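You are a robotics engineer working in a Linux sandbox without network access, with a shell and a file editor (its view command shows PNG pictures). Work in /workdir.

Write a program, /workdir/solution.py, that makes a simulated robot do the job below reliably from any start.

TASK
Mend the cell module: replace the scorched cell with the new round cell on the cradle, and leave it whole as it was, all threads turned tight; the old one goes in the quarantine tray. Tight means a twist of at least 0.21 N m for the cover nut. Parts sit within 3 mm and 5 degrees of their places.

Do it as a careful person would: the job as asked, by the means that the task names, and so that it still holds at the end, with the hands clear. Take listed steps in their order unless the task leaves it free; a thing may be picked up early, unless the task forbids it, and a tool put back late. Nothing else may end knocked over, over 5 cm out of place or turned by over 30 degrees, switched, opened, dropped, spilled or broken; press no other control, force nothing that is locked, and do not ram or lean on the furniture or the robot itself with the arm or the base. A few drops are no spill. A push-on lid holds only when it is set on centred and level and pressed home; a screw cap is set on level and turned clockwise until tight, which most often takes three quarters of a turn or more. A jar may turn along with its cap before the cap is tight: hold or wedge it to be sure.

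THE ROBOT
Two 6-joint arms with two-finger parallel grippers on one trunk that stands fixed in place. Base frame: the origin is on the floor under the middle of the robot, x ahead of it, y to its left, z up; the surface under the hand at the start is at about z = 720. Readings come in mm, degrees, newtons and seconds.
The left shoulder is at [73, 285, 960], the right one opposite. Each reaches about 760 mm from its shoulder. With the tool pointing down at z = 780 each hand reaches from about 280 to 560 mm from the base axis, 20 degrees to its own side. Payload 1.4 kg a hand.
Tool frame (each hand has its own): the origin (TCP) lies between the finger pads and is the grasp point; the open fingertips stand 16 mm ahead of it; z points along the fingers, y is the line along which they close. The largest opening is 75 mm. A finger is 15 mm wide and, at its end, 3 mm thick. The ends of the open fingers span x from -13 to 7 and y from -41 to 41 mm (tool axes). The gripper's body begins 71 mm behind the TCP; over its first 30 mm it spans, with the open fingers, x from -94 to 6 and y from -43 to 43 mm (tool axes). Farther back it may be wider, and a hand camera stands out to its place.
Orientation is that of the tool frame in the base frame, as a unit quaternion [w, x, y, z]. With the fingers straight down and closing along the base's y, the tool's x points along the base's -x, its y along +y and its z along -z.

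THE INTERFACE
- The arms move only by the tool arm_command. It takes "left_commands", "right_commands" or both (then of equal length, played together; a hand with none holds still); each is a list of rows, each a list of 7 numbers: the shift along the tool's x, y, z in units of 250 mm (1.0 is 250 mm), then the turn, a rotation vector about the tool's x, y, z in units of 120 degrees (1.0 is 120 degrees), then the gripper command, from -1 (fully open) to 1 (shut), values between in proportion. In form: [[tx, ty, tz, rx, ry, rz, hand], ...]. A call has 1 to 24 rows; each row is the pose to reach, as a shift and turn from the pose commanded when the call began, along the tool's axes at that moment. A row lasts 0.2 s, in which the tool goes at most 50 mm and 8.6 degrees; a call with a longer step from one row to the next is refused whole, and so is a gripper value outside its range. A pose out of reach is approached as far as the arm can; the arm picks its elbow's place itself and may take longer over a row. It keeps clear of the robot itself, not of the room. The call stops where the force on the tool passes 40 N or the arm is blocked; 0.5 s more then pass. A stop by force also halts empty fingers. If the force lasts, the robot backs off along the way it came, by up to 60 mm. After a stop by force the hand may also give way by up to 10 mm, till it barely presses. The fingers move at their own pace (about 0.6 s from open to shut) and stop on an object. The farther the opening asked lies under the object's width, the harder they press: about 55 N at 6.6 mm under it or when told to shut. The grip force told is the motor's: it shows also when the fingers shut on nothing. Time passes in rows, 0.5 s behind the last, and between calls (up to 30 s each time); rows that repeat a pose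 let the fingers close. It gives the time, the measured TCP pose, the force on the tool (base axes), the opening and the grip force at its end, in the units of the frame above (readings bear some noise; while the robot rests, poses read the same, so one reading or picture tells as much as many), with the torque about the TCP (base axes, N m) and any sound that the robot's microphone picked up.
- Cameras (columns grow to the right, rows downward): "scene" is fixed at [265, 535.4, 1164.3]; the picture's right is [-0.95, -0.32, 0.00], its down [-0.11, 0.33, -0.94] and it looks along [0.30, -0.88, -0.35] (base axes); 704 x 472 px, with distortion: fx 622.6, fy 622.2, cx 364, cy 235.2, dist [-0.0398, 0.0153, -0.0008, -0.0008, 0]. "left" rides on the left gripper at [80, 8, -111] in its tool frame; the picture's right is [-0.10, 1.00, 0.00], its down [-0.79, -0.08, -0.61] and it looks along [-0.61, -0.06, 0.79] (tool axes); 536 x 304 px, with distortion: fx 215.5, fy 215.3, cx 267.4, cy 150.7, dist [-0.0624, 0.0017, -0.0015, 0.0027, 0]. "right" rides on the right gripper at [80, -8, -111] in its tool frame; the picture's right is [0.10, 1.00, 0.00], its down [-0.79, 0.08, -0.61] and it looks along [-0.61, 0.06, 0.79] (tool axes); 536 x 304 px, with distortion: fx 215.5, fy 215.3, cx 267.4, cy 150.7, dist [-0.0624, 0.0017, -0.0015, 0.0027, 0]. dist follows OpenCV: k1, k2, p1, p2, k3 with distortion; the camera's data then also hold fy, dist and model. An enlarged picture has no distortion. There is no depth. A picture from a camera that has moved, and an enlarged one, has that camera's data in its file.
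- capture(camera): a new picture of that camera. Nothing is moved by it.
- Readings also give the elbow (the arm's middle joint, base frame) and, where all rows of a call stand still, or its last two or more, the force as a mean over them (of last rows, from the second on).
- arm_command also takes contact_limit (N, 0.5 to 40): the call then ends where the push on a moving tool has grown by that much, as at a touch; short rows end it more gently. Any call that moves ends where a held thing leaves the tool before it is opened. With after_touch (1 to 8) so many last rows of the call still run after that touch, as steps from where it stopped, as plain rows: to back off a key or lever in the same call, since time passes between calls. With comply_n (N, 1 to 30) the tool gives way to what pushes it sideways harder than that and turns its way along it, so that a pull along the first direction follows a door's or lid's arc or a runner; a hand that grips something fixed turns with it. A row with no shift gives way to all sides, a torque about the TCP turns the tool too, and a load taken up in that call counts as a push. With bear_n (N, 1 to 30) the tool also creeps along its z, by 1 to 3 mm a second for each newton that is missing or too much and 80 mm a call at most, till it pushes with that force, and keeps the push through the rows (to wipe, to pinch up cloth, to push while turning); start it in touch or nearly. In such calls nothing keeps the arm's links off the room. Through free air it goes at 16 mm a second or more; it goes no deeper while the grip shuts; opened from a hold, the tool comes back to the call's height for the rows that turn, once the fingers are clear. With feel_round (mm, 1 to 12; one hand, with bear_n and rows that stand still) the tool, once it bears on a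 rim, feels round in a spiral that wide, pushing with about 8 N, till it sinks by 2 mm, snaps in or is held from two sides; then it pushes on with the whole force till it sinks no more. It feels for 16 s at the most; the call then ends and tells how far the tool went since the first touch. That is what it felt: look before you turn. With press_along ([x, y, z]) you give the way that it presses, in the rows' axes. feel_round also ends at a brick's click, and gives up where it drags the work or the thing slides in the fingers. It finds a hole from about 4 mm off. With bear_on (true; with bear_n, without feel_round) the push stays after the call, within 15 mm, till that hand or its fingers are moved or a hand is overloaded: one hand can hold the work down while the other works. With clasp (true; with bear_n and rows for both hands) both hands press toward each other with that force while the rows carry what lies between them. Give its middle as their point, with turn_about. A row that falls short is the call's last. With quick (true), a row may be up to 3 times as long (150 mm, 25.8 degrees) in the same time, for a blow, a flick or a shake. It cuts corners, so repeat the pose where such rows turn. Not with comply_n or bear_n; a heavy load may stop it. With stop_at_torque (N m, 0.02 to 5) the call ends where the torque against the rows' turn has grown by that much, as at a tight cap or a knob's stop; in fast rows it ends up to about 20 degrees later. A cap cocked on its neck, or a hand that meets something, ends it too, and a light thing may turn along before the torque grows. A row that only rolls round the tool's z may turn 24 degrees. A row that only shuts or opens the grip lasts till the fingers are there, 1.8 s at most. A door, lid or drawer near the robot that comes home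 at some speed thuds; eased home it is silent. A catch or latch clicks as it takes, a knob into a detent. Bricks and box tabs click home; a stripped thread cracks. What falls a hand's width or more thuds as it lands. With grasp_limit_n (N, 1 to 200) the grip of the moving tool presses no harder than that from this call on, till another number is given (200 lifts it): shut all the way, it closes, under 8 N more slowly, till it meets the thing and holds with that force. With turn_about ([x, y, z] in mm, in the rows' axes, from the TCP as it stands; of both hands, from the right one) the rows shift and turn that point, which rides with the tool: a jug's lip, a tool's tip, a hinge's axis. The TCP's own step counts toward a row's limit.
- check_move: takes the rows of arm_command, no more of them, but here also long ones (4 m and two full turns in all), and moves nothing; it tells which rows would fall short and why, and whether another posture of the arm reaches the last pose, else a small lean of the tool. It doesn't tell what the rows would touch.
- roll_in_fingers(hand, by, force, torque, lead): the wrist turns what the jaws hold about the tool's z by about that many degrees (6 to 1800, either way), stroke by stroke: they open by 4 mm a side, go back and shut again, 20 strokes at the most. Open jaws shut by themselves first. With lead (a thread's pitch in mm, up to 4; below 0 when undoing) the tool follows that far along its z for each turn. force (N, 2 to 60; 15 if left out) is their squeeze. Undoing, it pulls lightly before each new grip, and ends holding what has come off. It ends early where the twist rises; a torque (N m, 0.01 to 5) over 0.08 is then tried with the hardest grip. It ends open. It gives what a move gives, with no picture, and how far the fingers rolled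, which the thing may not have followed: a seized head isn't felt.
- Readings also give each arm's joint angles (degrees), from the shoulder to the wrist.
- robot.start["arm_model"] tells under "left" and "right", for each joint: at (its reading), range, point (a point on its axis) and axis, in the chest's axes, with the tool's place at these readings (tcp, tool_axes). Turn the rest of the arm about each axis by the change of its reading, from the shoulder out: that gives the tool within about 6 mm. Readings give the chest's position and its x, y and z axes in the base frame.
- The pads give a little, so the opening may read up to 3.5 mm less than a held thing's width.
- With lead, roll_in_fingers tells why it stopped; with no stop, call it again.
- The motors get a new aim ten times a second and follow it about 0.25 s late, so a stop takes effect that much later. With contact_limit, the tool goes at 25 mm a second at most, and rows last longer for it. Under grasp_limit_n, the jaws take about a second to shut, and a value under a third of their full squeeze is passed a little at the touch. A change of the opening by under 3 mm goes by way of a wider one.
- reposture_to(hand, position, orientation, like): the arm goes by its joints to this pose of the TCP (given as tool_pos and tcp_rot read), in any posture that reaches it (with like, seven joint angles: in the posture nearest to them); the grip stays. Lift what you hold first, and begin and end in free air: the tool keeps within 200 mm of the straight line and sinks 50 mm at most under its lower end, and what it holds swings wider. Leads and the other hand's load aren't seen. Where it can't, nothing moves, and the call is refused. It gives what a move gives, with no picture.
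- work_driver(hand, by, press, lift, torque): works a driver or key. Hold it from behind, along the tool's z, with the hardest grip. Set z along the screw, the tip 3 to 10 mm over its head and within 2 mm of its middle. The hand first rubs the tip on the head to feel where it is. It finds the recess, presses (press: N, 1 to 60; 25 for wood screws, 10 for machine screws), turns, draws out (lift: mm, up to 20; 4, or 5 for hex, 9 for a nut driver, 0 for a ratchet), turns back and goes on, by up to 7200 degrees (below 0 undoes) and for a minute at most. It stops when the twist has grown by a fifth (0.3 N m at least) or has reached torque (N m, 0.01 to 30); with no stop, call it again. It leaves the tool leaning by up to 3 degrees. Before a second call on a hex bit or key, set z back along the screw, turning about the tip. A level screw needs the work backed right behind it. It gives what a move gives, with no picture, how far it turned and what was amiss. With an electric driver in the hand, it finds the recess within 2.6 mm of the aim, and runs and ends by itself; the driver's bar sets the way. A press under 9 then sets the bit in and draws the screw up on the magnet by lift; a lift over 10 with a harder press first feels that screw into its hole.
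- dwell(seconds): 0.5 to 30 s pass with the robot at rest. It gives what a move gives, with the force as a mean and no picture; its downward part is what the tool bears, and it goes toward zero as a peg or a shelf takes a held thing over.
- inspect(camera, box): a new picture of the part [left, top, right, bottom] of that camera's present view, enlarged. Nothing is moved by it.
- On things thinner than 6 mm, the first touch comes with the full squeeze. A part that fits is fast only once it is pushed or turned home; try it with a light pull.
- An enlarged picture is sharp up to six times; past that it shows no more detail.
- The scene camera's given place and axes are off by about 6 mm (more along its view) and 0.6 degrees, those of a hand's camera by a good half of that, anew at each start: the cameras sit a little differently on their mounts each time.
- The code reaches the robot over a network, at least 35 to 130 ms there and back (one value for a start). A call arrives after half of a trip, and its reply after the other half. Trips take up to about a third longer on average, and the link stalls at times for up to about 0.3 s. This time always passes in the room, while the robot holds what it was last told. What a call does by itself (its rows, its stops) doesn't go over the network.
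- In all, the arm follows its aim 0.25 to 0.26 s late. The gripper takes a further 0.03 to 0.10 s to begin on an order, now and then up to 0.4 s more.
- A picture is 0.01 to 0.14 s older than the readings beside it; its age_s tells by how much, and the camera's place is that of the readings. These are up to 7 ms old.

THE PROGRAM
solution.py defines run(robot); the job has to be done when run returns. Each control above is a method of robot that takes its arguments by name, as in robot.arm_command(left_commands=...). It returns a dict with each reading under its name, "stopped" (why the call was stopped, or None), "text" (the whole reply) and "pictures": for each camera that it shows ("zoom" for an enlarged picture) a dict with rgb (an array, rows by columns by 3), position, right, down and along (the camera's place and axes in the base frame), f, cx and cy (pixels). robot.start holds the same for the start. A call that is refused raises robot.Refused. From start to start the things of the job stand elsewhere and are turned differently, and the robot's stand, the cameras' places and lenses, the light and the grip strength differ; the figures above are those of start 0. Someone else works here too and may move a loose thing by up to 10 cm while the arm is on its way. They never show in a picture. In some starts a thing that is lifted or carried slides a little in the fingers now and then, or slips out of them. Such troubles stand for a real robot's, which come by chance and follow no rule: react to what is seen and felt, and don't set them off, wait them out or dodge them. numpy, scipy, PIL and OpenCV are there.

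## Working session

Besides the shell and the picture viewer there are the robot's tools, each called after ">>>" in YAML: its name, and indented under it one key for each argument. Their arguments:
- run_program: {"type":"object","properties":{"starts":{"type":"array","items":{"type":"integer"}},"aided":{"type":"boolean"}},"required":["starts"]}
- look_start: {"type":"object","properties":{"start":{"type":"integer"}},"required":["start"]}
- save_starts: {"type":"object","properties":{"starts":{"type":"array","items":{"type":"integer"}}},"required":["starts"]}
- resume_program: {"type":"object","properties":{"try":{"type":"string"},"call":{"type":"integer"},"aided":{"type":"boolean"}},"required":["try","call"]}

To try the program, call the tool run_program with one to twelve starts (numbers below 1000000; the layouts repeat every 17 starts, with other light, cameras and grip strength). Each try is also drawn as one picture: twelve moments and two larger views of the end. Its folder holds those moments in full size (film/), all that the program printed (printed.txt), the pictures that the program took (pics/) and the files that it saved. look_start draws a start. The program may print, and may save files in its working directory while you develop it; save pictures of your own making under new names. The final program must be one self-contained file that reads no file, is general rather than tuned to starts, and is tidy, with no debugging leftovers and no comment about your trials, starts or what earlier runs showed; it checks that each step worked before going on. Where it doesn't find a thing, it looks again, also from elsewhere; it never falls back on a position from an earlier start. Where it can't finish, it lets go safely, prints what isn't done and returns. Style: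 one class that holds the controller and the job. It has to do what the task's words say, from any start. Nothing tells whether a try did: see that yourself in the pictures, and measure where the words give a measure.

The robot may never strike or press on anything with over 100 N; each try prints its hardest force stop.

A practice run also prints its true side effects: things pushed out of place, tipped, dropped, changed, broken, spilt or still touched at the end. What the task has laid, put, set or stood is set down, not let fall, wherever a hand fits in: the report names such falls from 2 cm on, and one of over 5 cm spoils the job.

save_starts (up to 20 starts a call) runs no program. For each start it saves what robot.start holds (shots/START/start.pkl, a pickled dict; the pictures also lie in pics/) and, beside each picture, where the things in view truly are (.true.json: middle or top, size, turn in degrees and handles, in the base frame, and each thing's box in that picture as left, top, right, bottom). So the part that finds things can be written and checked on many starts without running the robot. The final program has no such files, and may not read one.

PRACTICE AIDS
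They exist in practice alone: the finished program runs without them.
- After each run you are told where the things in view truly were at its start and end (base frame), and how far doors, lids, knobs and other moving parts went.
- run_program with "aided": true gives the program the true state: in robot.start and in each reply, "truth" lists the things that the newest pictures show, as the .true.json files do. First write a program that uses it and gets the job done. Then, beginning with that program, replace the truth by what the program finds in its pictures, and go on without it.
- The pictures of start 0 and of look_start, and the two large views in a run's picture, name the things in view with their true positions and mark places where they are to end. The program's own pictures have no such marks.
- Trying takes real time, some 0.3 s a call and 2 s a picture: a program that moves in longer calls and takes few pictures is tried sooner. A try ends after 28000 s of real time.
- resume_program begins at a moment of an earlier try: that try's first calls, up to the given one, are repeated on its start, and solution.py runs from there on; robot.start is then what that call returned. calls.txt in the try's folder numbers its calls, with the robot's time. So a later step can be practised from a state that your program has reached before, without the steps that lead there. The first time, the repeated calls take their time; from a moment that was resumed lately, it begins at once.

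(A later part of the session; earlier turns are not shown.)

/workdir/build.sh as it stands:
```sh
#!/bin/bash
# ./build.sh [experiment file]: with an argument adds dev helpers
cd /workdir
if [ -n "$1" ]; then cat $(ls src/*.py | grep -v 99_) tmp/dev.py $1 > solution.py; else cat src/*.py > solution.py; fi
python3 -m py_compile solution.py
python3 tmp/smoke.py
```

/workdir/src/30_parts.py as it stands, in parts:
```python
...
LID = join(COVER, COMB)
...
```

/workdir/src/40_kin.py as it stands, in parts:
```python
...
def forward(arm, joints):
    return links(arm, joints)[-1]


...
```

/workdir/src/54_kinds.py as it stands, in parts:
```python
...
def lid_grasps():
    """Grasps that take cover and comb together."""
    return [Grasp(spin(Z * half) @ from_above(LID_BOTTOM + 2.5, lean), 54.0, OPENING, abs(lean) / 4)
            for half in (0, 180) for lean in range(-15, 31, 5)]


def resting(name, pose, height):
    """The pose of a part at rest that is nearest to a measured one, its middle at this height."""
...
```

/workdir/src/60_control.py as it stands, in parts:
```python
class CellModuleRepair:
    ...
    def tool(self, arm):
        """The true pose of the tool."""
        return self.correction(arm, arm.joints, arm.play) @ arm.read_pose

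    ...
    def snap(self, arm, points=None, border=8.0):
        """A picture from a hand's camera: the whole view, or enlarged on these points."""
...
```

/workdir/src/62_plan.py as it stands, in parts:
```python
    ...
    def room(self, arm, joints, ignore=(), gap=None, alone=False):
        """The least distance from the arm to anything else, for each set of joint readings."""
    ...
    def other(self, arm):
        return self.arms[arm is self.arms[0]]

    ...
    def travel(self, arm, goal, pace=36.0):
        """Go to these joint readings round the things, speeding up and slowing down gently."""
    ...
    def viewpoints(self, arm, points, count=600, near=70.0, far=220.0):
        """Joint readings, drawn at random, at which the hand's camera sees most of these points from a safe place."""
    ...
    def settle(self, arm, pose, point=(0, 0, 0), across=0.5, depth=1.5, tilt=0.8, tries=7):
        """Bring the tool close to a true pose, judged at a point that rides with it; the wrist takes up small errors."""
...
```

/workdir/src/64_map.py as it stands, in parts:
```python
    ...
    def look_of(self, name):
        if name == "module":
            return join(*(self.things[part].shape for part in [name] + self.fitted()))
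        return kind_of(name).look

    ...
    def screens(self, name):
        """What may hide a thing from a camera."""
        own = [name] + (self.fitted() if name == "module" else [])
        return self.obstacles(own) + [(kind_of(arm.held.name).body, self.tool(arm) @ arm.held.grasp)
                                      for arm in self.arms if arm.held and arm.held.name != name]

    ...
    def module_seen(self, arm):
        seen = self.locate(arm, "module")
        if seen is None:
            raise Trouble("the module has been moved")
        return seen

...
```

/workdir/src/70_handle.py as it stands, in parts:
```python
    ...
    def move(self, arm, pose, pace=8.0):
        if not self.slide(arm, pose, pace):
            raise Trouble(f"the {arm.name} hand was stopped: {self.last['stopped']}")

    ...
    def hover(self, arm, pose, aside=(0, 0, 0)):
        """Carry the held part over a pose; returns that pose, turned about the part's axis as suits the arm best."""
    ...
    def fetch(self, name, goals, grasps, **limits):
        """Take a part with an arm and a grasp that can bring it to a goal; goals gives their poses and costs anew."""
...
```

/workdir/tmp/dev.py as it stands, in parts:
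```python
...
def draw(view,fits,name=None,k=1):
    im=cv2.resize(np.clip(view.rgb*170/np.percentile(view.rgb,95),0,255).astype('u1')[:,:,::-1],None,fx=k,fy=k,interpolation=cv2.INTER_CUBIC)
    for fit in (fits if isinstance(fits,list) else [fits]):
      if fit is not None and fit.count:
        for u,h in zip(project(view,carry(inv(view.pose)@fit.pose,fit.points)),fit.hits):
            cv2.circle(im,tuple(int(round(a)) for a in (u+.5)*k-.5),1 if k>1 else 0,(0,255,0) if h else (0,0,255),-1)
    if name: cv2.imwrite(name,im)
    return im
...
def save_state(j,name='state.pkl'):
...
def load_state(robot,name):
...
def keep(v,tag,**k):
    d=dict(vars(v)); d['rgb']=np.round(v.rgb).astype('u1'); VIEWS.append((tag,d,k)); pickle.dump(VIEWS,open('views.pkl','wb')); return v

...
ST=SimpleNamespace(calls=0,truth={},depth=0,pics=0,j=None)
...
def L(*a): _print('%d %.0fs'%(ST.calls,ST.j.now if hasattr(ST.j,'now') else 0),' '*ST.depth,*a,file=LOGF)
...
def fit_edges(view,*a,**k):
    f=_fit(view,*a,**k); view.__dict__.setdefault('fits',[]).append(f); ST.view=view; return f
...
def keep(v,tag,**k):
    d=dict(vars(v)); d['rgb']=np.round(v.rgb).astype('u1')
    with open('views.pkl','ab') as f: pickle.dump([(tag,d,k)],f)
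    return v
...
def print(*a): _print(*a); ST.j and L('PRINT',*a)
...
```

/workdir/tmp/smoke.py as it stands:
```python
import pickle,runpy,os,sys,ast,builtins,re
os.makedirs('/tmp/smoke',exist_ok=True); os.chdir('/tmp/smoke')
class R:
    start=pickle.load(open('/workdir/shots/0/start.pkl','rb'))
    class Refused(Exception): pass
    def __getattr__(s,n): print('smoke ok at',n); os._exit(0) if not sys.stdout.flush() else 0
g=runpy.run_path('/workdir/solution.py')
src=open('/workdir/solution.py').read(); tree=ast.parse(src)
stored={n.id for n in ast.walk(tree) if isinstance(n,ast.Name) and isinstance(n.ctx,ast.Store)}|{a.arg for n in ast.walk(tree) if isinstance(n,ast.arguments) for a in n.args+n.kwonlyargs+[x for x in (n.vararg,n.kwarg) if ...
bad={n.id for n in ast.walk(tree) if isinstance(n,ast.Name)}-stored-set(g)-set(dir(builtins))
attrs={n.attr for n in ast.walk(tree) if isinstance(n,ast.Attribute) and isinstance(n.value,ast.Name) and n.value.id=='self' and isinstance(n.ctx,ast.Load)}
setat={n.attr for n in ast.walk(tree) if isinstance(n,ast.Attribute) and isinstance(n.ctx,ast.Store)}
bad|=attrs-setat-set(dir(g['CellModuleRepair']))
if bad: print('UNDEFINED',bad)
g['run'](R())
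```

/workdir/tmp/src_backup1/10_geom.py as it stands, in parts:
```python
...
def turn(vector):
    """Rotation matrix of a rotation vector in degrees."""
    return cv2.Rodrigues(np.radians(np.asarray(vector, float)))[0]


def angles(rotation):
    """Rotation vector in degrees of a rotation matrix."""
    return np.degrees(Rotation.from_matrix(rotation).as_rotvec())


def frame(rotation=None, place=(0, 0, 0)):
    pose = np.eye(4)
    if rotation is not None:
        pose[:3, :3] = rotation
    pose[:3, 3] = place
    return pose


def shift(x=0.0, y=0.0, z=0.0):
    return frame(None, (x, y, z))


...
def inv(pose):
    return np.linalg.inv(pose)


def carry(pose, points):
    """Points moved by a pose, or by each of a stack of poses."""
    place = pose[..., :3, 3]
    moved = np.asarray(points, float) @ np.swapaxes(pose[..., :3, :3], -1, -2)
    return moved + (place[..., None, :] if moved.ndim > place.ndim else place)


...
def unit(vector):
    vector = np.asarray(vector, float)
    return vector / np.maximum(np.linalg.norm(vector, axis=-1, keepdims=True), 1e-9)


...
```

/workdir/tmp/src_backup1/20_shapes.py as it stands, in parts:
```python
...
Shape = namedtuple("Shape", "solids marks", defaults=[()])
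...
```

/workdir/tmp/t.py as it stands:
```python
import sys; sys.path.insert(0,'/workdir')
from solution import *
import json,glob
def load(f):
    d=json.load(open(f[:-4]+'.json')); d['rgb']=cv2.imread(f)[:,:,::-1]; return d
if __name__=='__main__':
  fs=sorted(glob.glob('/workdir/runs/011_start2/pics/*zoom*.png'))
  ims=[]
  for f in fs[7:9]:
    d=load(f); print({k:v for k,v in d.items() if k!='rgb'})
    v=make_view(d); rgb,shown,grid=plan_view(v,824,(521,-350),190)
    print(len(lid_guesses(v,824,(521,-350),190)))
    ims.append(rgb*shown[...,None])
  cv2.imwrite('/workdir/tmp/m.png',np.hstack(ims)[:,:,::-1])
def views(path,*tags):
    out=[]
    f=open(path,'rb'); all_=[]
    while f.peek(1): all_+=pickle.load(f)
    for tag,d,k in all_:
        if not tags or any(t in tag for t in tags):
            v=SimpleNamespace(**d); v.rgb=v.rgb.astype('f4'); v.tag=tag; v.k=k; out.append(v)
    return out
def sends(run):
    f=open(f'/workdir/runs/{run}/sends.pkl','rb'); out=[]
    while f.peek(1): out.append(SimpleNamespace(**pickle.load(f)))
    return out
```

View /workdir/m.png

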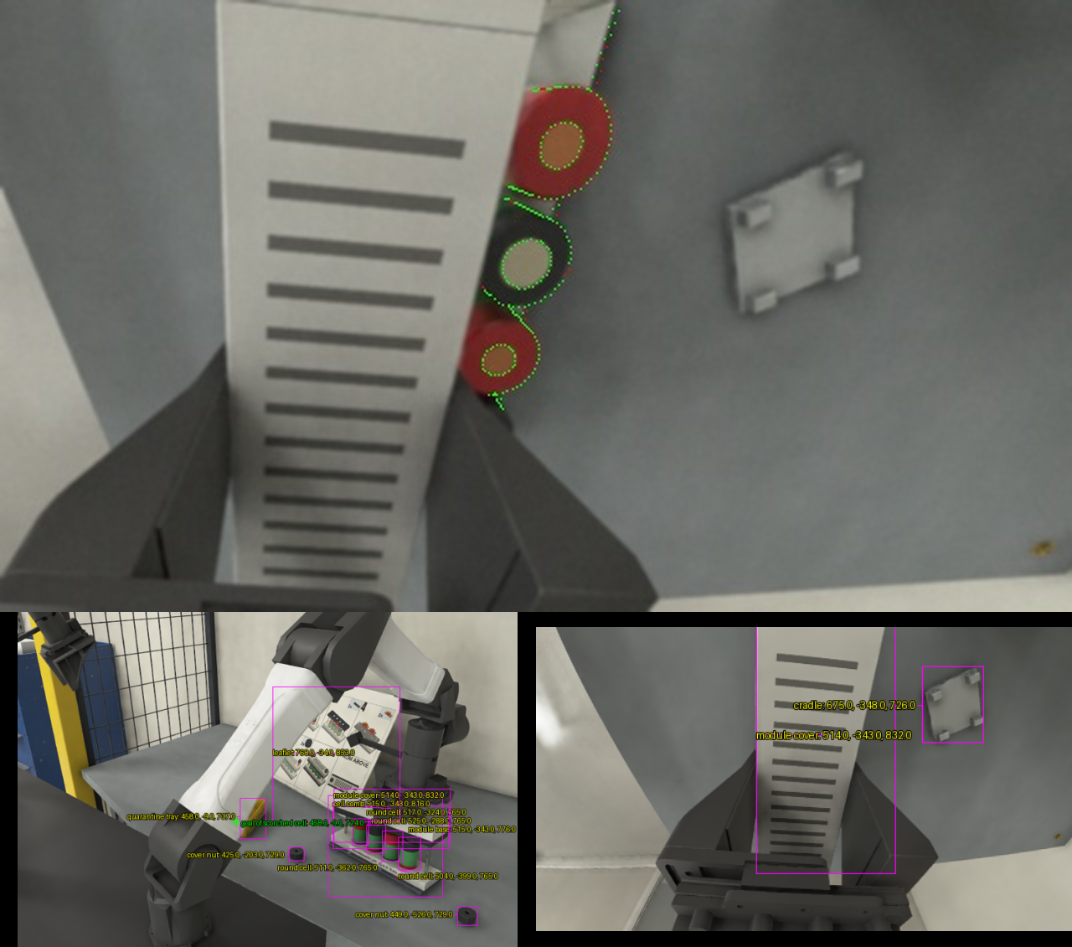

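```bash
cd /workdir/tmp; python3 - <<'EOF'
from t import *
for d in sends('032_start8'):
    if 146<=d['call']<=149: print(d['call'],'aim-b',d['aims'][-1]-d['before'],'moved',d['after']-d['before'],'aim0-b',d['aim0']-d['before'])
    if d['call']==149: print(d['lag'],d['before'])
EOF
cd ..; cat > tmp/e.py <<'EOF'
def rel(P): return 'p%s r%s'%(P[:3,3].round(1),angles(P[:3,:3]).round(1))
def run(robot):
    j=load_state(robot,'/workdir/runs/032_start2/s7.pkl'); ST.calls=j.calls; ST.j=j
    arm,pose=j.fetch("lid", lambda: [(j.things["module"].pose, 0.0)], lid_grasps()); o=j.other(arm)
    side=pose[:3,1]*np.sign(pose[:3,1]@(arm.root-pose[:3,3]))
    j.hover(arm,pose,110*side); M=j.module_seen(arm); c=shift(z=80)
    M=j.things['module'].pose
    j.move(arm,shift(z=48)@M@inv(arm.held.grasp))
    pts=carry(M,[(x,y,z) for x in (-110,0,110) for y in (-27,27) for z in (10,150)])
    C=j.viewpoints(o,pts,6000,150,420); C=C[j.room(o,C)>30]; cam=carry(inv(M),(forward(o,C)@o.mount)[:,:3,3]); L(len(C))
    k=np.argmax(np.abs(unit(cam-80*Z)[:,1])); L(cam[k]); j.travel(o,C[k])
    save_state(j,'l1.pkl'); L('saved')
    def look(tag):
        v=j.snap(o,pts,10); P=j.tool(arm)@arm.held.grasp
        fm=fit_edges(v,j.look_of('module'),M,(5,5,6,1,1,3),5,j.screens('module'),(0,0,40))
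        fl=fit_edges(v,LID,fm.pose@inv(M)@P,(5,5,6,2,2,3),4,(),(0,0,90))
        draw(v,[fm,fl],'w%d.jpg'%ST.calls,2); keep(v,tag)
        T=ST.truth
        L(tag,'model',rel(inv(M@c)@P@c),'seen',rel(inv(fm.pose@c)@fl.pose@c),'%.2f %.2f'%(fm.support,fl.support),'F',arm.force,[(T[n][0]['centre'],T[n][0]['tilt']) for n in ('module base','cell comb','module cover') if n in T])
    e=shift(z=43)@M@inv(arm.held.grasp); j.move(arm,e,5); j.settle(arm,e,carry(arm.held.grasp,Z*72),across=0.5,depth=1.5,tilt=0.4); look('43')
    for h in (38,33,28,22,16,10,4,-2,-8,-14):
        j.move(arm,shift(z=h)@M@inv(arm.held.grasp),3); look(str(h))
EOF
./build.sh tmp/e.py
```

```text
smoke ok at arm_commandTraceback (most recent call last):
  File "<stdin>", line 3, in <module>
TypeError: 'types.SimpleNamespace' object is not subscriptable
```

>>> resume_program:
  try: "032_start2"
  call: 362
  aided: true

```text
start 2: the program ran to its end; ended at 755 s after 49 calls; force stops 0; side effects: rw comb is still touched; rw cover is still touched; picture: runs/033_start2/film.png
truly, at the start (base frame, mm): module base middle [518.0, -346.0, 776.0], turned -101.0 degrees; round cell middle [529.0, -291.0, 765.0], turned -101.0 degrees; round cell middle [515.0, -365.0, 765.0], turned -101.0 degrees; round cell middle [508.0, -401.0, 765.0], turned -101.0 degrees; round cell middle [675.0, -348.0, 741.0], turned 23.0 degrees; cell comb middle [518.0, -346.0, 798.0], turned -101.0 degrees; module cover middle [518.0, -346.0, 814.0], turned -101.0 degrees; cover nut middle [536.0, -254.0, 833.0], turned -101.0 degrees; cover nut middle [501.0, -439.0, 833.0], turned -101.0 degrees; scorched cell middle [522.0, -328.0, 765.0], turned -101.0 degrees; bin top [458.0,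 -9.0, 724.0], turned 20.0 degrees; quarantine tray middle [458.0, -9.0, 737.0], turned 20.0 degrees
truly, at the end (base frame, mm): module base middle [515.0, -343.0, 776.0], turned -100.0 degrees; round cell middle [525.0, -288.0, 765.0], turned -100.0 degrees; round cell middle [512.0, -362.0, 765.0], turned -100.0 degrees; round cell middle [505.0, -399.0, 765.0], turned -100.0 degrees; round cell middle [518.0, -324.0, 765.0], turned -39.0 degrees; cell comb middle [515.0, -344.0, 800.0], turned -101.0 degrees; module cover middle [515.0, -344.0, 816.0], turned -100.0 degrees; cover nut middle [425.0, -203.0, 729.0], turned 29.0 degrees; cover nut middle [449.0, -526.0, 729.0], turned -9.0 degrees; scorched cell middle [457.0, -12.0, 759.0], turned 120.0 degrees; bin top [458.0, -9.0, 724.0], turned 20.0 degrees; cradle middle [675.0, -348.0, 726.0], turned -67.0 degrees; quarantine tray middle [458.0, -9.0, 737.0], turned 20.0 degrees; leaflet middle [768.0, -34.0, 853.0], turned -106.0 degrees
```

```bash
cd /workdir; tail -n 19 runs/033*/log.txt | cut -c1-260; ls runs/033*/w*
```

```text
377 710s  hover> R <516.7 -341.3 720.0 h-99.4 z(0.00 0.00)> [-108.52   17.95   -0.  ]
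379 713s   check_hold R = True [1.00 151] mid[-0.4  0.3  2.8] ax[ 0.09 -0.   -1.  ] gap 53.8 model[ 408.7 -321.9  859. ] T[406.0, -326.0, 863.0] y-100.0 t0 (1)
379 713s  hover = <516.7 -341.3 720.0 h-99.4 z(-0.00 -0.00)>  (2)
380 713s  examine R module = <516.2 -341.9 719.9 h-100.4 z(0.02 0.02)> [0.97 423] T[515.0, -343.0, 776.0] y-100.0 t0 (1)
381 717s  1
381 717s  [-249.35 -240.23  339.18]
382 723s  saved
390 732s  settle R = False err[ 0.6 -0.  -0.4] [ 0.  -0.1  0. ] (7)
391 732s  43 model p[-0.1  0.6 42.6] r[0.1 0.  0. ] seen p[ 1.1  1.5 42.1] r[ 0.2 -0.4 -1. ] 0.86 0.79 F [ 3.8 -1.7 -2.4] [([515.0, -343.0, 776.0], 0), ([516.0, -344.0, 841.0], 0), ([516.0, -344.0, 857.0], 0)]
393 733s  38 model p[ 0.3 -0.2 38.3] r[0.2 0.  0. ] seen p[ 0.5  0.3 37.5] r[ 0.1 -0.3 -0.9] 0.81 0.78 F [ 2.   0.4 -1. ] [([515.0, -343.0, 776.0], 0), ([515.0, -344.0, 835.0], 0), ([515.0, -344.0, 851.0], 0)]
395 735s  33 model p[ 0.1 -0.4 34.5] r[0.3 0.  0. ] seen p[ 0.5  0.3 33.9] r[ 0.3 -0.4 -0.9] 0.81 0.75 F [ 1.5 -0.9  0.5] [([515.0, -343.0, 776.0], 0), ([515.0, -344.0, 832.0], 0), ([515.0, -344.0, 848.0], 0)]
397 736s  28 model p[ 0.6 -0.4 31. ] r[0.2 0.  0. ] seen p[ 0.3  0.5 31.1] r[-0.1 -0.2 -0.8] 0.79 0.74 F [-3.3  1.9 -0.8] [([515.0, -343.0, 776.0], 0), ([515.0, -344.0, 829.0], 0), ([515.0, -344.0, 845.0], 0)]
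399 738s  22 model p[-0.5  0.2 30.5] r[0.3 0.  0. ] seen p[ 0.   0.6 30.9] r[-0.1 -0.1 -0.8] 0.76 0.73 F [ 1.2 -1.1  3.4] [([515.0, -343.0, 776.0], 0), ([515.0, -344.0, 828.0], 0), ([515.0, -344.0, 844.0], 0)]
401 740s  16 model p[-0.1 -0.  30. ] r[ 0.2  0.  -0. ] seen p[ 0.4  0.9 30.3] r[-0.1 -0.2 -0.9] 0.77 0.73 F [ 3.9 -1.   7.1] [([515.0, -343.0, 776.0], 0), ([515.0, -344.0, 828.0], 0), ([515.0, -344.0, 844.0], 0)]
403 743s  10 model p[ 0.1 -0.4 28.6] r[0.3 0.  0.1] seen p[ 0.   0.6 30.7] r[ 0.2 -0.2 -0.8] 0.79 0.74 F [-1.  -0.5  7.7] [([515.0, -343.0, 776.0], 0), ([515.0, -344.0, 828.0], 0), ([515.0, -344.0, 844.0], 0)]
405 746s  4 model p[-2.9 -0.3 25.8] r[0.7 1.7 0.3] seen p[-0.6  1.3 25.3] r[ 0.8  2.  -1. ] 0.76 0.74 F [-0.7 -0.9  6.9] [([515.0, -343.0, 776.0], 0), ([515.0, -343.0, 824.0], 3), ([515.0, -343.0, 840.0], 3)]
407 749s  -2 model p[-2.8 -0.4 22.2] r[0.8 1.7 0.3] seen p[-0.5  1.5 22.9] r[ 0.4  4.2 -0.9] 0.75 0.76 F [-1.8 -2.5  6.9] [([515.0, -343.0, 776.0], 0), ([515.0, -343.0, 821.0], 5), ([515.0, -344.0, 837.0], 5)]
409 752s  -8 model p[-0.7  0.   1.5] r[0.2 0.5 0.2] seen p[ 1.6  2.7 -0.5] r[-1.1  0.5 -0.8] 0.70 0.82 F [ 0.6 -0.5  3.6] [([515.0, -343.0, 776.0], 0), ([515.0, -344.0, 800.0], 1), ([515.0, -344.0, 816.0], 1)]
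411 754s  -14 model p[-0.1  0.1  1.2] r[0.3 0.5 0.1] seen p[ 1.7  2.9 -0.8] r[-1.   0.4 -0.9] 0.69 0.81 F [-2.   0.8  5.9] [([515.0, -343.0, 776.0], 0), ([515.0, -344.0, 800.0], 1), ([515.0, -344.0, 816.0], 1)]
runs/033_start2/w391.jpg
runs/033_start2/w393.jpg
runs/033_start2/w395.jpg
runs/033_start2/w397.jpg
runs/033_start2/w399.jpg
runs/033_start2/w401.jpg
runs/033_start2/w403.jpg
runs/033_start2/w405.jpg
runs/033_start2/w407.jpg
runs/033_start2/w409.jpg
runs/033_start2/w411.jpg
```

```bash
cd /workdir; python3 - <<'EOF'
import cv2,numpy as np
I=[cv2.imread('runs/033_start2/w%d.jpg'%k) for k in (391,401,407,411)]
I=[cv2.resize(i[:,180:900],None,fx=.8,fy=.8,interpolation=cv2.INTER_AREA) for i in I]
cv2.imwrite('m.png',np.vstack([np.hstack(I[:2]),np.hstack(I[2:])]))
EOF
cd tmp; python3 - <<'EOF'
from t import *
for d in map(vars,sends('032_start8')):
    if 146<=d['call']<=149: print(d['call'],'aim-b',d['aims'][-1]-d['before'],'moved',d['after']-d['before'],'aim0-b',d['aim0']-d['before'])
    if d['call']==149: print(d['lag'],d['before'])
EOF
```

```text
146 aim-b [ 13.65   1.26  -1.03   1.13  66.27 123.11] moved [ 13.5  -0.9   1.4  -0.4  65.4 122.6] aim0-b [-0.11  1.32 -1.13  1.22 -0.29 -1.55]
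147 aim-b [ 0.    0.   -1.62  0.    0.    0.  ] moved [ 0.   0.3 -1.7  0.5  0.   0. ] aim0-b [ 0.15  2.16 -2.43  1.53  0.87  0.51]
148 aim-b [0.   0.   1.63 0.91 0.   0.  ] moved [0.  0.1 1.7 0.2 0.  0. ] aim0-b [-0.   -0.3   0.08 -0.5   0.   -0.  ]
149 aim-b [-1.04  0.   -2.07 -0.95  0.    0.  ] moved [-0.7 -0.4 -2.8  0.5  0.   0. ] aim0-b [-0.   -0.1  -0.07  0.71  0.   -0.  ]
[[0.44 0.31 0.85 0.62 0.68 0.68]
 [0.43 0.39 1.23 0.54 0.68 0.61]] [ 36.7  64.1  39.2  59.3 120.8  64.2]
```

View /workdir/m.png

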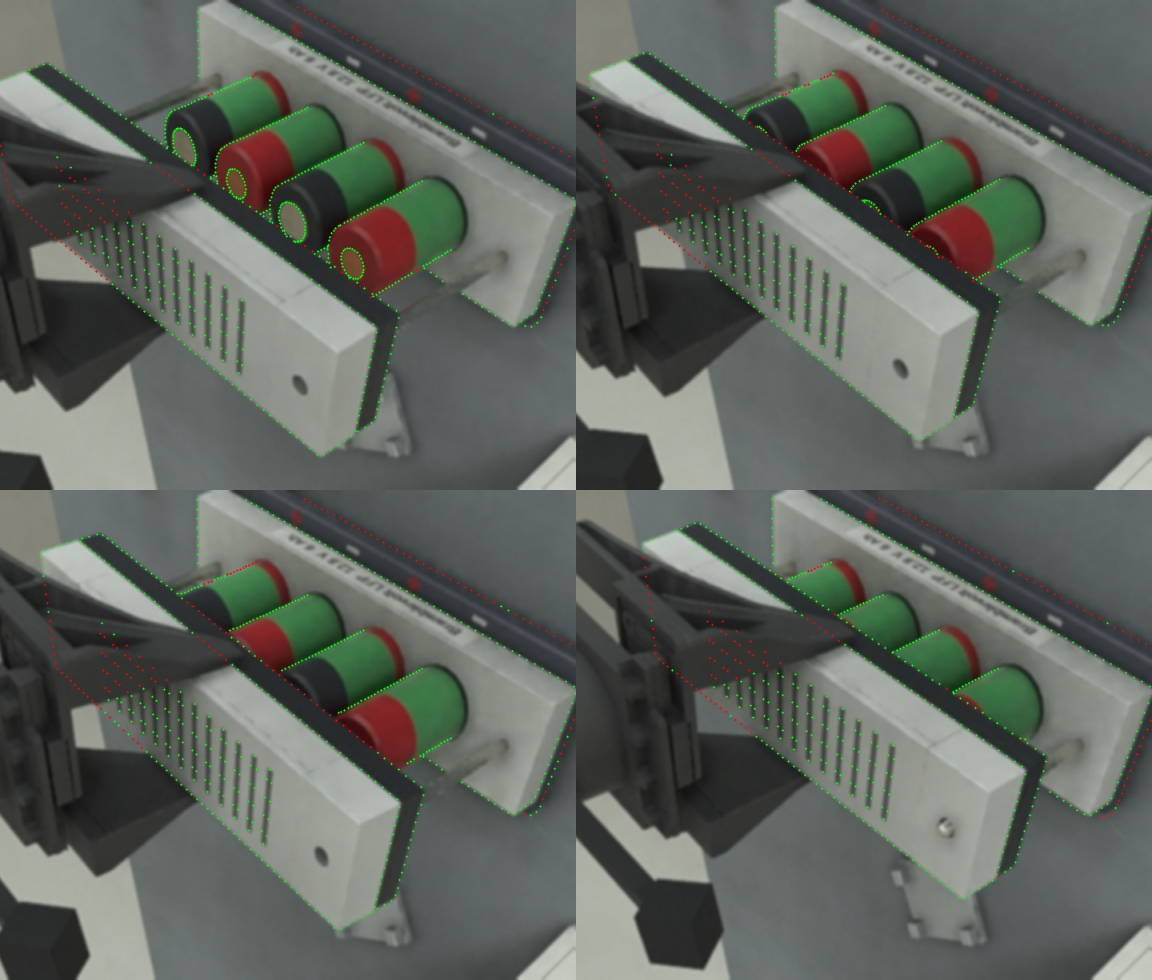

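```bash
cd /workdir/tmp; cat t.py | head -30; cat > t8.py <<'EOF'
from t import *
j=load_state(None,'/workdir/runs/032_start2/s7.pkl')
V=[v for v in views('/workdir/runs/032_start2/views.pkl','module') if int(v.tag.split()[0])>=344]+views('/workdir/runs/033_start2/views.pkl','module')
M=j.things['module'].pose; full=j.look_of('module')
nocell=Shape([s._replace(colour=None) if isinstance(s,Drum) else s for s in full.solids])
for v in V:
    a=j.arms[v.hand=='right']; c=int(v.tag.split()[0]); scr=[]
    if c in (382,427,477,380): scr=[(LID,v.pose@inv(a.mount)@frame(turn(Y*175)@np.eye(3),(0,0,0))@np.eye(4))]
    scr=[]
    o='%s '%v.tag
    for sh in (full,nocell):
      for t in (2,.01):
        f=fit_edges(v,sh,resting('module',v.k['pose'],800),(5,5,6,t,t,3),3,scr,(0,0,80)); P=inv(M@shift(z=80))@f.pose@shift(z=80)
        o+='| %s %s %d '%(P[:3,3].round(1),angles(P[:3,:3]).round(1),f.count)
    print(o)
EOF
python3 t8.py
```

```text
import sys; sys.path.insert(0,'/workdir')
from solution import *
import json,glob
def load(f):
    d=json.load(open(f[:-4]+'.json')); d['rgb']=cv2.imread(f)[:,:,::-1]; return d
if __name__=='__main__':
  fs=sorted(glob.glob('/workdir/runs/011_start2/pics/*zoom*.png'))
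  ims=[]
  for f in fs[7:9]:
    d=load(f); print({k:v for k,v in d.items() if k!='rgb'})
    v=make_view(d); rgb,shown,grid=plan_view(v,824,(521,-350),190)
    print(len(lid_guesses(v,824,(521,-350),190)))
    ims.append(rgb*shown[...,None])
  cv2.imwrite('/workdir/tmp/m.png',np.hstack(ims)[:,:,::-1])
def views(path,*tags):
    out=[]
    f=open(path,'rb'); all_=[]
    while f.peek(1): all_+=pickle.load(f)
    for tag,d,k in all_:
        if not tags or any(t in tag for t in tags):
            v=SimpleNamespace(**d); v.rgb=v.rgb.astype('f4'); v.tag=tag; v.k=k; out.append(v)
    return out
def sends(run):
    f=open(f'/workdir/runs/{run}/sends.pkl','rb'); out=[]
    while f.peek(1): out.append(SimpleNamespace(**pickle.load(f)))
    return out
344 module | [-0.1 -0.3  0.5] [-0.4  0.2 -0. ] 290 | [-0.1 -0.5  0.6] [-0.  -0.   0.2] 289 | [-0.6 -7.1  1.8] [ 6.5  0.  -0. ] 112 | [ 1.6  0.2 -7.6] [-0. -0.  0.] 87 
362 module | [ 0. -0.  1.] [-0.2 -0.7 -0. ] 472 | [-0.1 -0.1  0.5] [-0. -0.  0.] 477 | [ 5.7 -6.8  3.4] [ 6.6 -0.2 -0. ] 126 | [ 2.7 -0.2  1.9] [-0.  -0.  -0.1] 115 
382 module | [-1.8  0.1  0.4] [ 0.1 -1.8 -0.9] 245 | [-1.7 -0.2  0.5] [ 0.  -0.  -0.4] 247 | [-2.   0.3 -2.5] [1.1 0.6 0.2] 30 | [-3.7  1.5 -2.3] [ 0.  0. -0.] 23 
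412 module | [-1.2 -0.5 -0.4] [ 0.1 -0.1 -0.1] 519 | [-1.1 -0.3 -0.4] [ 0. -0. -0.] 506 | [-0.9  0.  -0.4] [-0.3 -0.  -0. ] 112 | [-0.9 -0.2 -0.4] [-0.  0. -0.] 113 
427 module | [-1.9  0.  -0.2] [ 0.1 -2.1 -1. ] 271 | [-1.9 -0.3  0.2] [ 0.   0.  -0.3] 262 | [-1.7 -1.5  0.7] [ 1.  -0.2 -0.4] 20 | [-1.3 -0.6  1.6] [ 0.  -0.  -0.2] 19 
461 module | [-0.5 -0.5 -0.3] [ 0.3 -0.2 -0.4] 548 | [-0.4 -0.2 -0.4] [ 0.  -0.  -0.2] 539 | [-0.5 -0.1 -0.3] [-0.1 -0.2 -0.3] 123 | [-0.2 -0.3 -0.2] [-0.  -0.  -0.2] 123 
477 module | [-1.6 -0.3  0.2] [ 0.1 -2.3 -1.3] 254 | [-1.6 -0.4  0. ] [ 0.  -0.  -0.5] 242 | [-3.2  0.1 -2.1] [ 0.6  0.5 -0.2] 15 | [-4.9  0.6 -1.4] [ 0.   0.  -0.4] 16 
380 module | [-1.5  0.6 -0.1] [-0.7 -1.5 -1. ] 424 | [-1.6 -0.3  0.8] [-0.  -0.  -0.1] 406 | [-1.5 -0.6  1.6] [-0.  -0.2 -0.2] 47 | [-1.5 -0.5  1.3] [-0.  -0.  -0.1] 47 
```

```bash
cd /workdir; wc -l src/*; cat src/00_head.py src/10_geom.py src/20_shapes.py src/30_parts.py
```

```text
   11 src/00_head.py
   82 src/10_geom.py
  135 src/20_shapes.py
   57 src/30_parts.py
  135 src/40_kin.py
  166 src/50_vision.py
  136 src/52_find.py
   84 src/54_kinds.py
  176 src/60_control.py
  139 src/62_plan.py
  235 src/64_map.py
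   69 src/66_choose.py
  133 src/70_handle.py
  137 src/75_nuts.py
  178 src/80_job.py
    4 src/99_run.py
 1877 total
"""Replace the scorched cell of the cell module with the new one from the cradle."""
from collections import namedtuple
from types import SimpleNamespace

import cv2
import numpy as np
from scipy.optimize import least_squares
from scipy.spatial.transform import Rotation

X, Y, Z = np.eye(3)
Trouble = RuntimeError


# ---------------------------------------------------------------- rigid motions (mm, degrees)

def turn(vector):
    """Rotation matrix of a rotation vector in degrees."""
    return cv2.Rodrigues(np.radians(np.asarray(vector, float)))[0]


def angles(rotation):
    """Rotation vector in degrees of a rotation matrix."""
    return np.degrees(Rotation.from_matrix(rotation).as_rotvec())


def frame(rotation=None, place=(0, 0, 0)):
    pose = np.eye(4)
    if rotation is not None:
        pose[:3, :3] = rotation
    pose[:3, 3] = place
    return pose


def shift(x=0.0, y=0.0, z=0.0):
    return frame(None, (x, y, z))


def spin(vector):
    return frame(turn(vector))


def twist(six):
    """Pose from a shift and a rotation vector."""
    return frame(turn(six[3:]), six[:3])


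def untwist(pose):
    return np.r_[pose[:3, 3], angles(pose[:3, :3])]


def inv(pose):
    return np.linalg.inv(pose)


def carry(pose, points):
    """Points moved by a pose, or by each of a stack of poses."""
    place = pose[..., :3, 3]
    moved = np.asarray(points, float) @ np.swapaxes(pose[..., :3, :3], -1, -2)
    return moved + (place[..., None, :] if moved.ndim > place.ndim else place)


def blend(first, second, share):
    """The pose that lies a share of the way from one pose to another."""
    rotation = first[:3, :3] @ turn(share * angles(first[:3, :3].T @ second[:3, :3]))
    return frame(rotation, first[:3, 3] + share * (second[:3, 3] - first[:3, 3]))


def apart(first, second):
    """Distance and angle between two poses."""
    six = untwist(inv(first) @ second)
    return norm(six[:3]), norm(six[3:])


def unit(vector):
    vector = np.asarray(vector, float)
    return vector / np.maximum(np.linalg.norm(vector, axis=-1, keepdims=True), 1e-9)


def norm(vector):
    return float(np.linalg.norm(vector))


def heading(vector):
    return float(np.degrees(np.arctan2(vector[1], vector[0])))


def wrap(degrees):
    return (degrees + 180.0) % 360.0 - 180.0


def between(first, second):
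    """Angle between two directions."""
    return float(np.degrees(np.arccos(np.clip(unit(first) @ unit(second), -1, 1))))


# ---------------------------------------------------------------- shapes and their edges

# How the inner side of an edge differs in colour from its outer side.
LIGHT = np.array([1.0, 1.0, 1.0]) / 3
DARK = -LIGHT
RED = np.array([0.7, -0.7, 0.0])
GREEN = np.array([-0.6, 0.9, -0.3])
YELLOW = np.array([0.5, 0.3, -0.8])
ANY = np.zeros(3)

# Solids without a colour hide and obstruct, but their outline is not looked for.
Box = namedtuple("Box", "low high colour", defaults=[None])
Drum = namedtuple("Drum", "x y radius bottom top colour ends", defaults=[None, (True, True)])
# A mark is a set of edge samples on a surface, with the way that the surface faces.
Shape = namedtuple("Shape", "solids marks", defaults=[()])


def join(*shapes):
    return Shape([solid for shape in shapes for solid in shape.solids],
                 [mark for shape in shapes for mark in shape.marks])


def edge_rows(points, tangents, inward, colour):
    """Edge samples: place, direction, the way to the inner side and its colour."""
    return np.hstack([np.broadcast_to(part, points.shape) for part in (points, tangents, inward, colour)])


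def line_rows(start, end, inward, colour, pitch=4.0):
    start, end = np.asarray(start, float), np.asarray(end, float)
    count = max(1, int(norm(end - start) / pitch))
    share = (np.arange(count)[:, None] + 0.5) / count
    return edge_rows(start + share * (end - start), unit(end - start), inward, colour)


def ring(centre, radius, pitch=2.0):
    """Points, outward directions and tangents of a level circle."""
    angle = np.linspace(0, 2 * np.pi, max(16, int(2 * np.pi * radius / pitch)), endpoint=False)
    out = np.c_[np.cos(angle), np.sin(angle), 0 * angle]
    return np.asarray(centre, float) + radius * out, out, np.cross(Z, out)


def disc_mark(centre, radius, colour, facing=Z):
    points, out, along = ring(centre, radius, 1.5)
    return edge_rows(points, along, -out, colour), facing


def band_mark(centre, radius, colour_above):
    points, out, along = ring(centre, radius)
    return edge_rows(points, along, Z, colour_above), out


def box_outline(box, eye):
    rows, ends = [], np.array([box.low, box.high], float)
    seen = np.array([eye < ends[0], eye > ends[1]])
    for side, axis in np.argwhere(seen):
        for end, other in np.argwhere(~seen):
            if other != axis:
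                line = ends.copy()
                line[:, axis], line[:, other] = ends[side, axis], ends[end, other]
                rows.append(line_rows(*line, np.eye(3)[other] * (1 - 2 * end), box.colour))
    return rows


def drum_outline(drum, eye):
    rows, axis = [], np.array([drum.x, drum.y, 0.0])
    toward = (eye - axis) * (1, 1, 0)
    if norm(toward) > drum.radius:
        for sign in (1, -1):
            out = turn(Z * sign * np.degrees(np.arccos(drum.radius / norm(toward)))) @ unit(toward)
            foot = axis + drum.radius * out
            rows.append(line_rows(foot + Z * drum.bottom, foot + Z * drum.top, -out, drum.colour, 2.0))
    for wanted, height, up in zip(drum.ends, (drum.bottom, drum.top), (-1, 1)):
        if wanted:
            points, out, along = ring(axis + Z * height, drum.radius)
            wall_seen = ((eye - points) * out).sum(1) > 0
            if up * (eye[2] - height) > 0:
                rows.append(edge_rows(points, along, -out, drum.colour)[~wall_seen])
            else:
                rows.append(edge_rows(points, along, -up * Z, drum.colour)[wall_seen])
    return rows


def hidden(shape, eye, points, margin):
    """Which points the shape, grown by the margin, hides from the eye."""
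    way = points - eye
    way[np.abs(way) < 1e-9] = 1e-9
    result = np.zeros(points.shape[:-1], bool)
    for solid in shape.solids:
        if isinstance(solid, Box):
            first = (np.subtract(solid.low, margin) - eye) / way
            second = (np.add(solid.high, margin) - eye) / way
            near, far = np.minimum(first, second).max(-1), np.maximum(first, second).min(-1)
        else:
            start = eye[:2] - (solid.x, solid.y)
            square = (way[..., :2] ** 2).sum(-1)
            middle = -(way[..., :2] @ start) / square
            half = np.sqrt(np.maximum(middle ** 2 - (start @ start - (solid.radius + margin) ** 2) / square, 0))
            first, second = ((height - eye[2]) / way[..., 2] for height in (solid.bottom - margin, solid.top + margin))
            near = np.maximum(middle - half, np.minimum(first, second))
            far = np.minimum(middle + half, np.maximum(first, second))
        result |= (near < far) & (far > 0) & (near < 1)
    return result


def distance(shape, points):
    """Distance of points from the shape, below zero inside it."""
    result = np.full(points.shape[:-1], np.inf)
    for solid in shape.solids:
        if isinstance(solid, Box):
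            outside = np.maximum(solid.low - points, points - solid.high)
        else:
            outside = np.stack([np.hypot(points[..., 0] - solid.x, points[..., 1] - solid.y) - solid.radius,
                                np.maximum(solid.bottom - points[..., 2], points[..., 2] - solid.top)], -1)
        result = np.minimum(result, np.linalg.norm(np.maximum(outside, 0), axis=-1) + np.minimum(outside.max(-1), 0))
    return result


def edges(shape, eye):
    """The edge samples of the shape that the eye sees."""
    rows = [part for solid in shape.solids if solid.colour is not None
            for part in (box_outline if isinstance(solid, Box) else drum_outline)(solid, eye)]
    rows += [part[(unit(eye - part[:, :3]) * facing).sum(1) > 0.2] for part, facing in shape.marks]
    rows = np.vstack(rows + [np.zeros((0, 12))])
    return rows[~hidden(shape, eye, rows[:, :3] + unit(eye - rows[:, :3]) * 1.5, -0.2)]


def corners(shape):
    """Corners of boxes round the shape's solids."""
    spans = [(solid.low, solid.high) if isinstance(solid, Box) else
             ((solid.x - solid.radius, solid.y - solid.radius, solid.bottom),
              (solid.x + solid.radius, solid.y + solid.radius, solid.top)) for solid in shape.solids]
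    return np.array([(x, y, z) for span in spans for x in np.array(span)[:, 0] for y in np.array(span)[:, 1]
                     for z in np.array(span)[:, 2]], float)


# ---------------------------------------------------------------- the parts

TABLE = 720.0
TRUNK = Shape([Box((-200, -400, 0), (165, 400, 900))])

# The module's parts share one frame: its origin lies on the table under the middle, x runs along the row of cells.
STUDS = (-94.0, 94.0)
POCKETS = (-56.25, -18.75, 18.75, 56.25)
POCKET_FLOOR, POCKET_RIM, LID_BOTTOM, LID_TOP, STUD_TOP = 10.0, 26.0, 72.0, 104.0, 112.0
BASE = Shape([Box((-110, -27, POCKET_FLOOR), (110, 27, POCKET_RIM), LIGHT), Box((-110, -36, 2), (110, 36, POCKET_FLOOR), DARK)]
             + [Drum(x, 0, 3, POCKET_RIM, STUD_TOP) for x in STUDS])
SLOT_PITCH = 10.0
SLOTS = [(line_rows(start, end, inward, DARK, 8), Z) for x in np.arange(-6, 7) * SLOT_PITCH for side in (1, -1)
         for start, end, inward in (((x + 1.6 * side, -17, 104.2), (x + 1.6 * side, 17, 104.2), -side * X),
                                    ((x - 1, 18 * side, 104.2), (x + 1, 18 * side, 104.2), -side * Y))]
# The lid is the cover on the comb, with the links between them; they are handled as one.
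COVER = Shape([Box((-110, -27, 84), (110, 27, LID_TOP), LIGHT)], SLOTS)
COMB = Shape([Box((-110, -27, LID_BOTTOM), (110, 27, 84), DARK)])
LID = join(COVER, COMB)

# A nut's origin is the middle of its foot.
NUT_HEIGHT, PITCH, THREAD = 18.0, 1.0, 6.0
TIGHT = 0.21
NUT = Shape([Drum(0, 0, 13.65, 5, NUT_HEIGHT, ANY), Drum(0, 0, 9, 0, 5)], [disc_mark((0, 0, NUT_HEIGHT), 3.6, DARK)])

# A cell's origin is its middle, z points to its red end.
CELL = Shape([Drum(0, 0, 15.9, -33.8, 33.8, ANY)],
             [band_mark((0, 0, 13), 16, RED), band_mark((0, 0, -17), 16, LIGHT),
              disc_mark((0, 0, -35), 8.5, ANY, -Z), disc_mark((0, 0, 35), 6.5, ANY)])
CRADLE_AXIS = 21.0
CRADLE = Shape([Box((-30, -26, 0), (30, 26, 5))]
               + [Box((x - 4, y - 5, 5), (x + 4, y + 5, 12.5)) for x in (-22, 22) for y in (-18, 18)])

TRAY_FLOOR = 4.0
TRAY_OUTLINE = Shape([Box((-65, -50, 0), (65, 50, 35), YELLOW)])
TRAY = Shape([Box((-65, -50, 0), (65, 50, TRAY_FLOOR))] + [Box((x - 2, -50, 0), (x + 2, 50, 35)) for x in (-63, 63)]
             + [Box((-65, y - 2, 0), (65, y + 2, 35)) for y in (-48, 48)])

# The instruction board's origin is the middle of its lower edge; z runs up its face, which leans back.
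BOARD_LEAN = 29.0
BOARD_FACE = Shape([Box((-210, 0, 0), (210, 2, 297), LIGHT)])
BOARD = Shape([Box((-213, -3, -60), (213, 120, 300))])


def cell_in_pocket(x, red_up):
    """The part of a seated cell that stands out of its pocket."""
    return Shape([Drum(x, 0, 15.9, POCKET_RIM, 78.8, ANY, (False, True))],
                 [disc_mark((x, 0, 80), 6.5 if red_up else 8.5, ANY)])


def nut_on_stud(x, rise=0.0):
    return Shape([Drum(x, 0, 13.65, LID_TOP + rise + 5, LID_TOP + rise + NUT_HEIGHT)])


WHOLE = join(BASE, LID, *(cell_in_pocket(x, True) for x in POCKETS), *map(nut_on_stud, STUDS))
```

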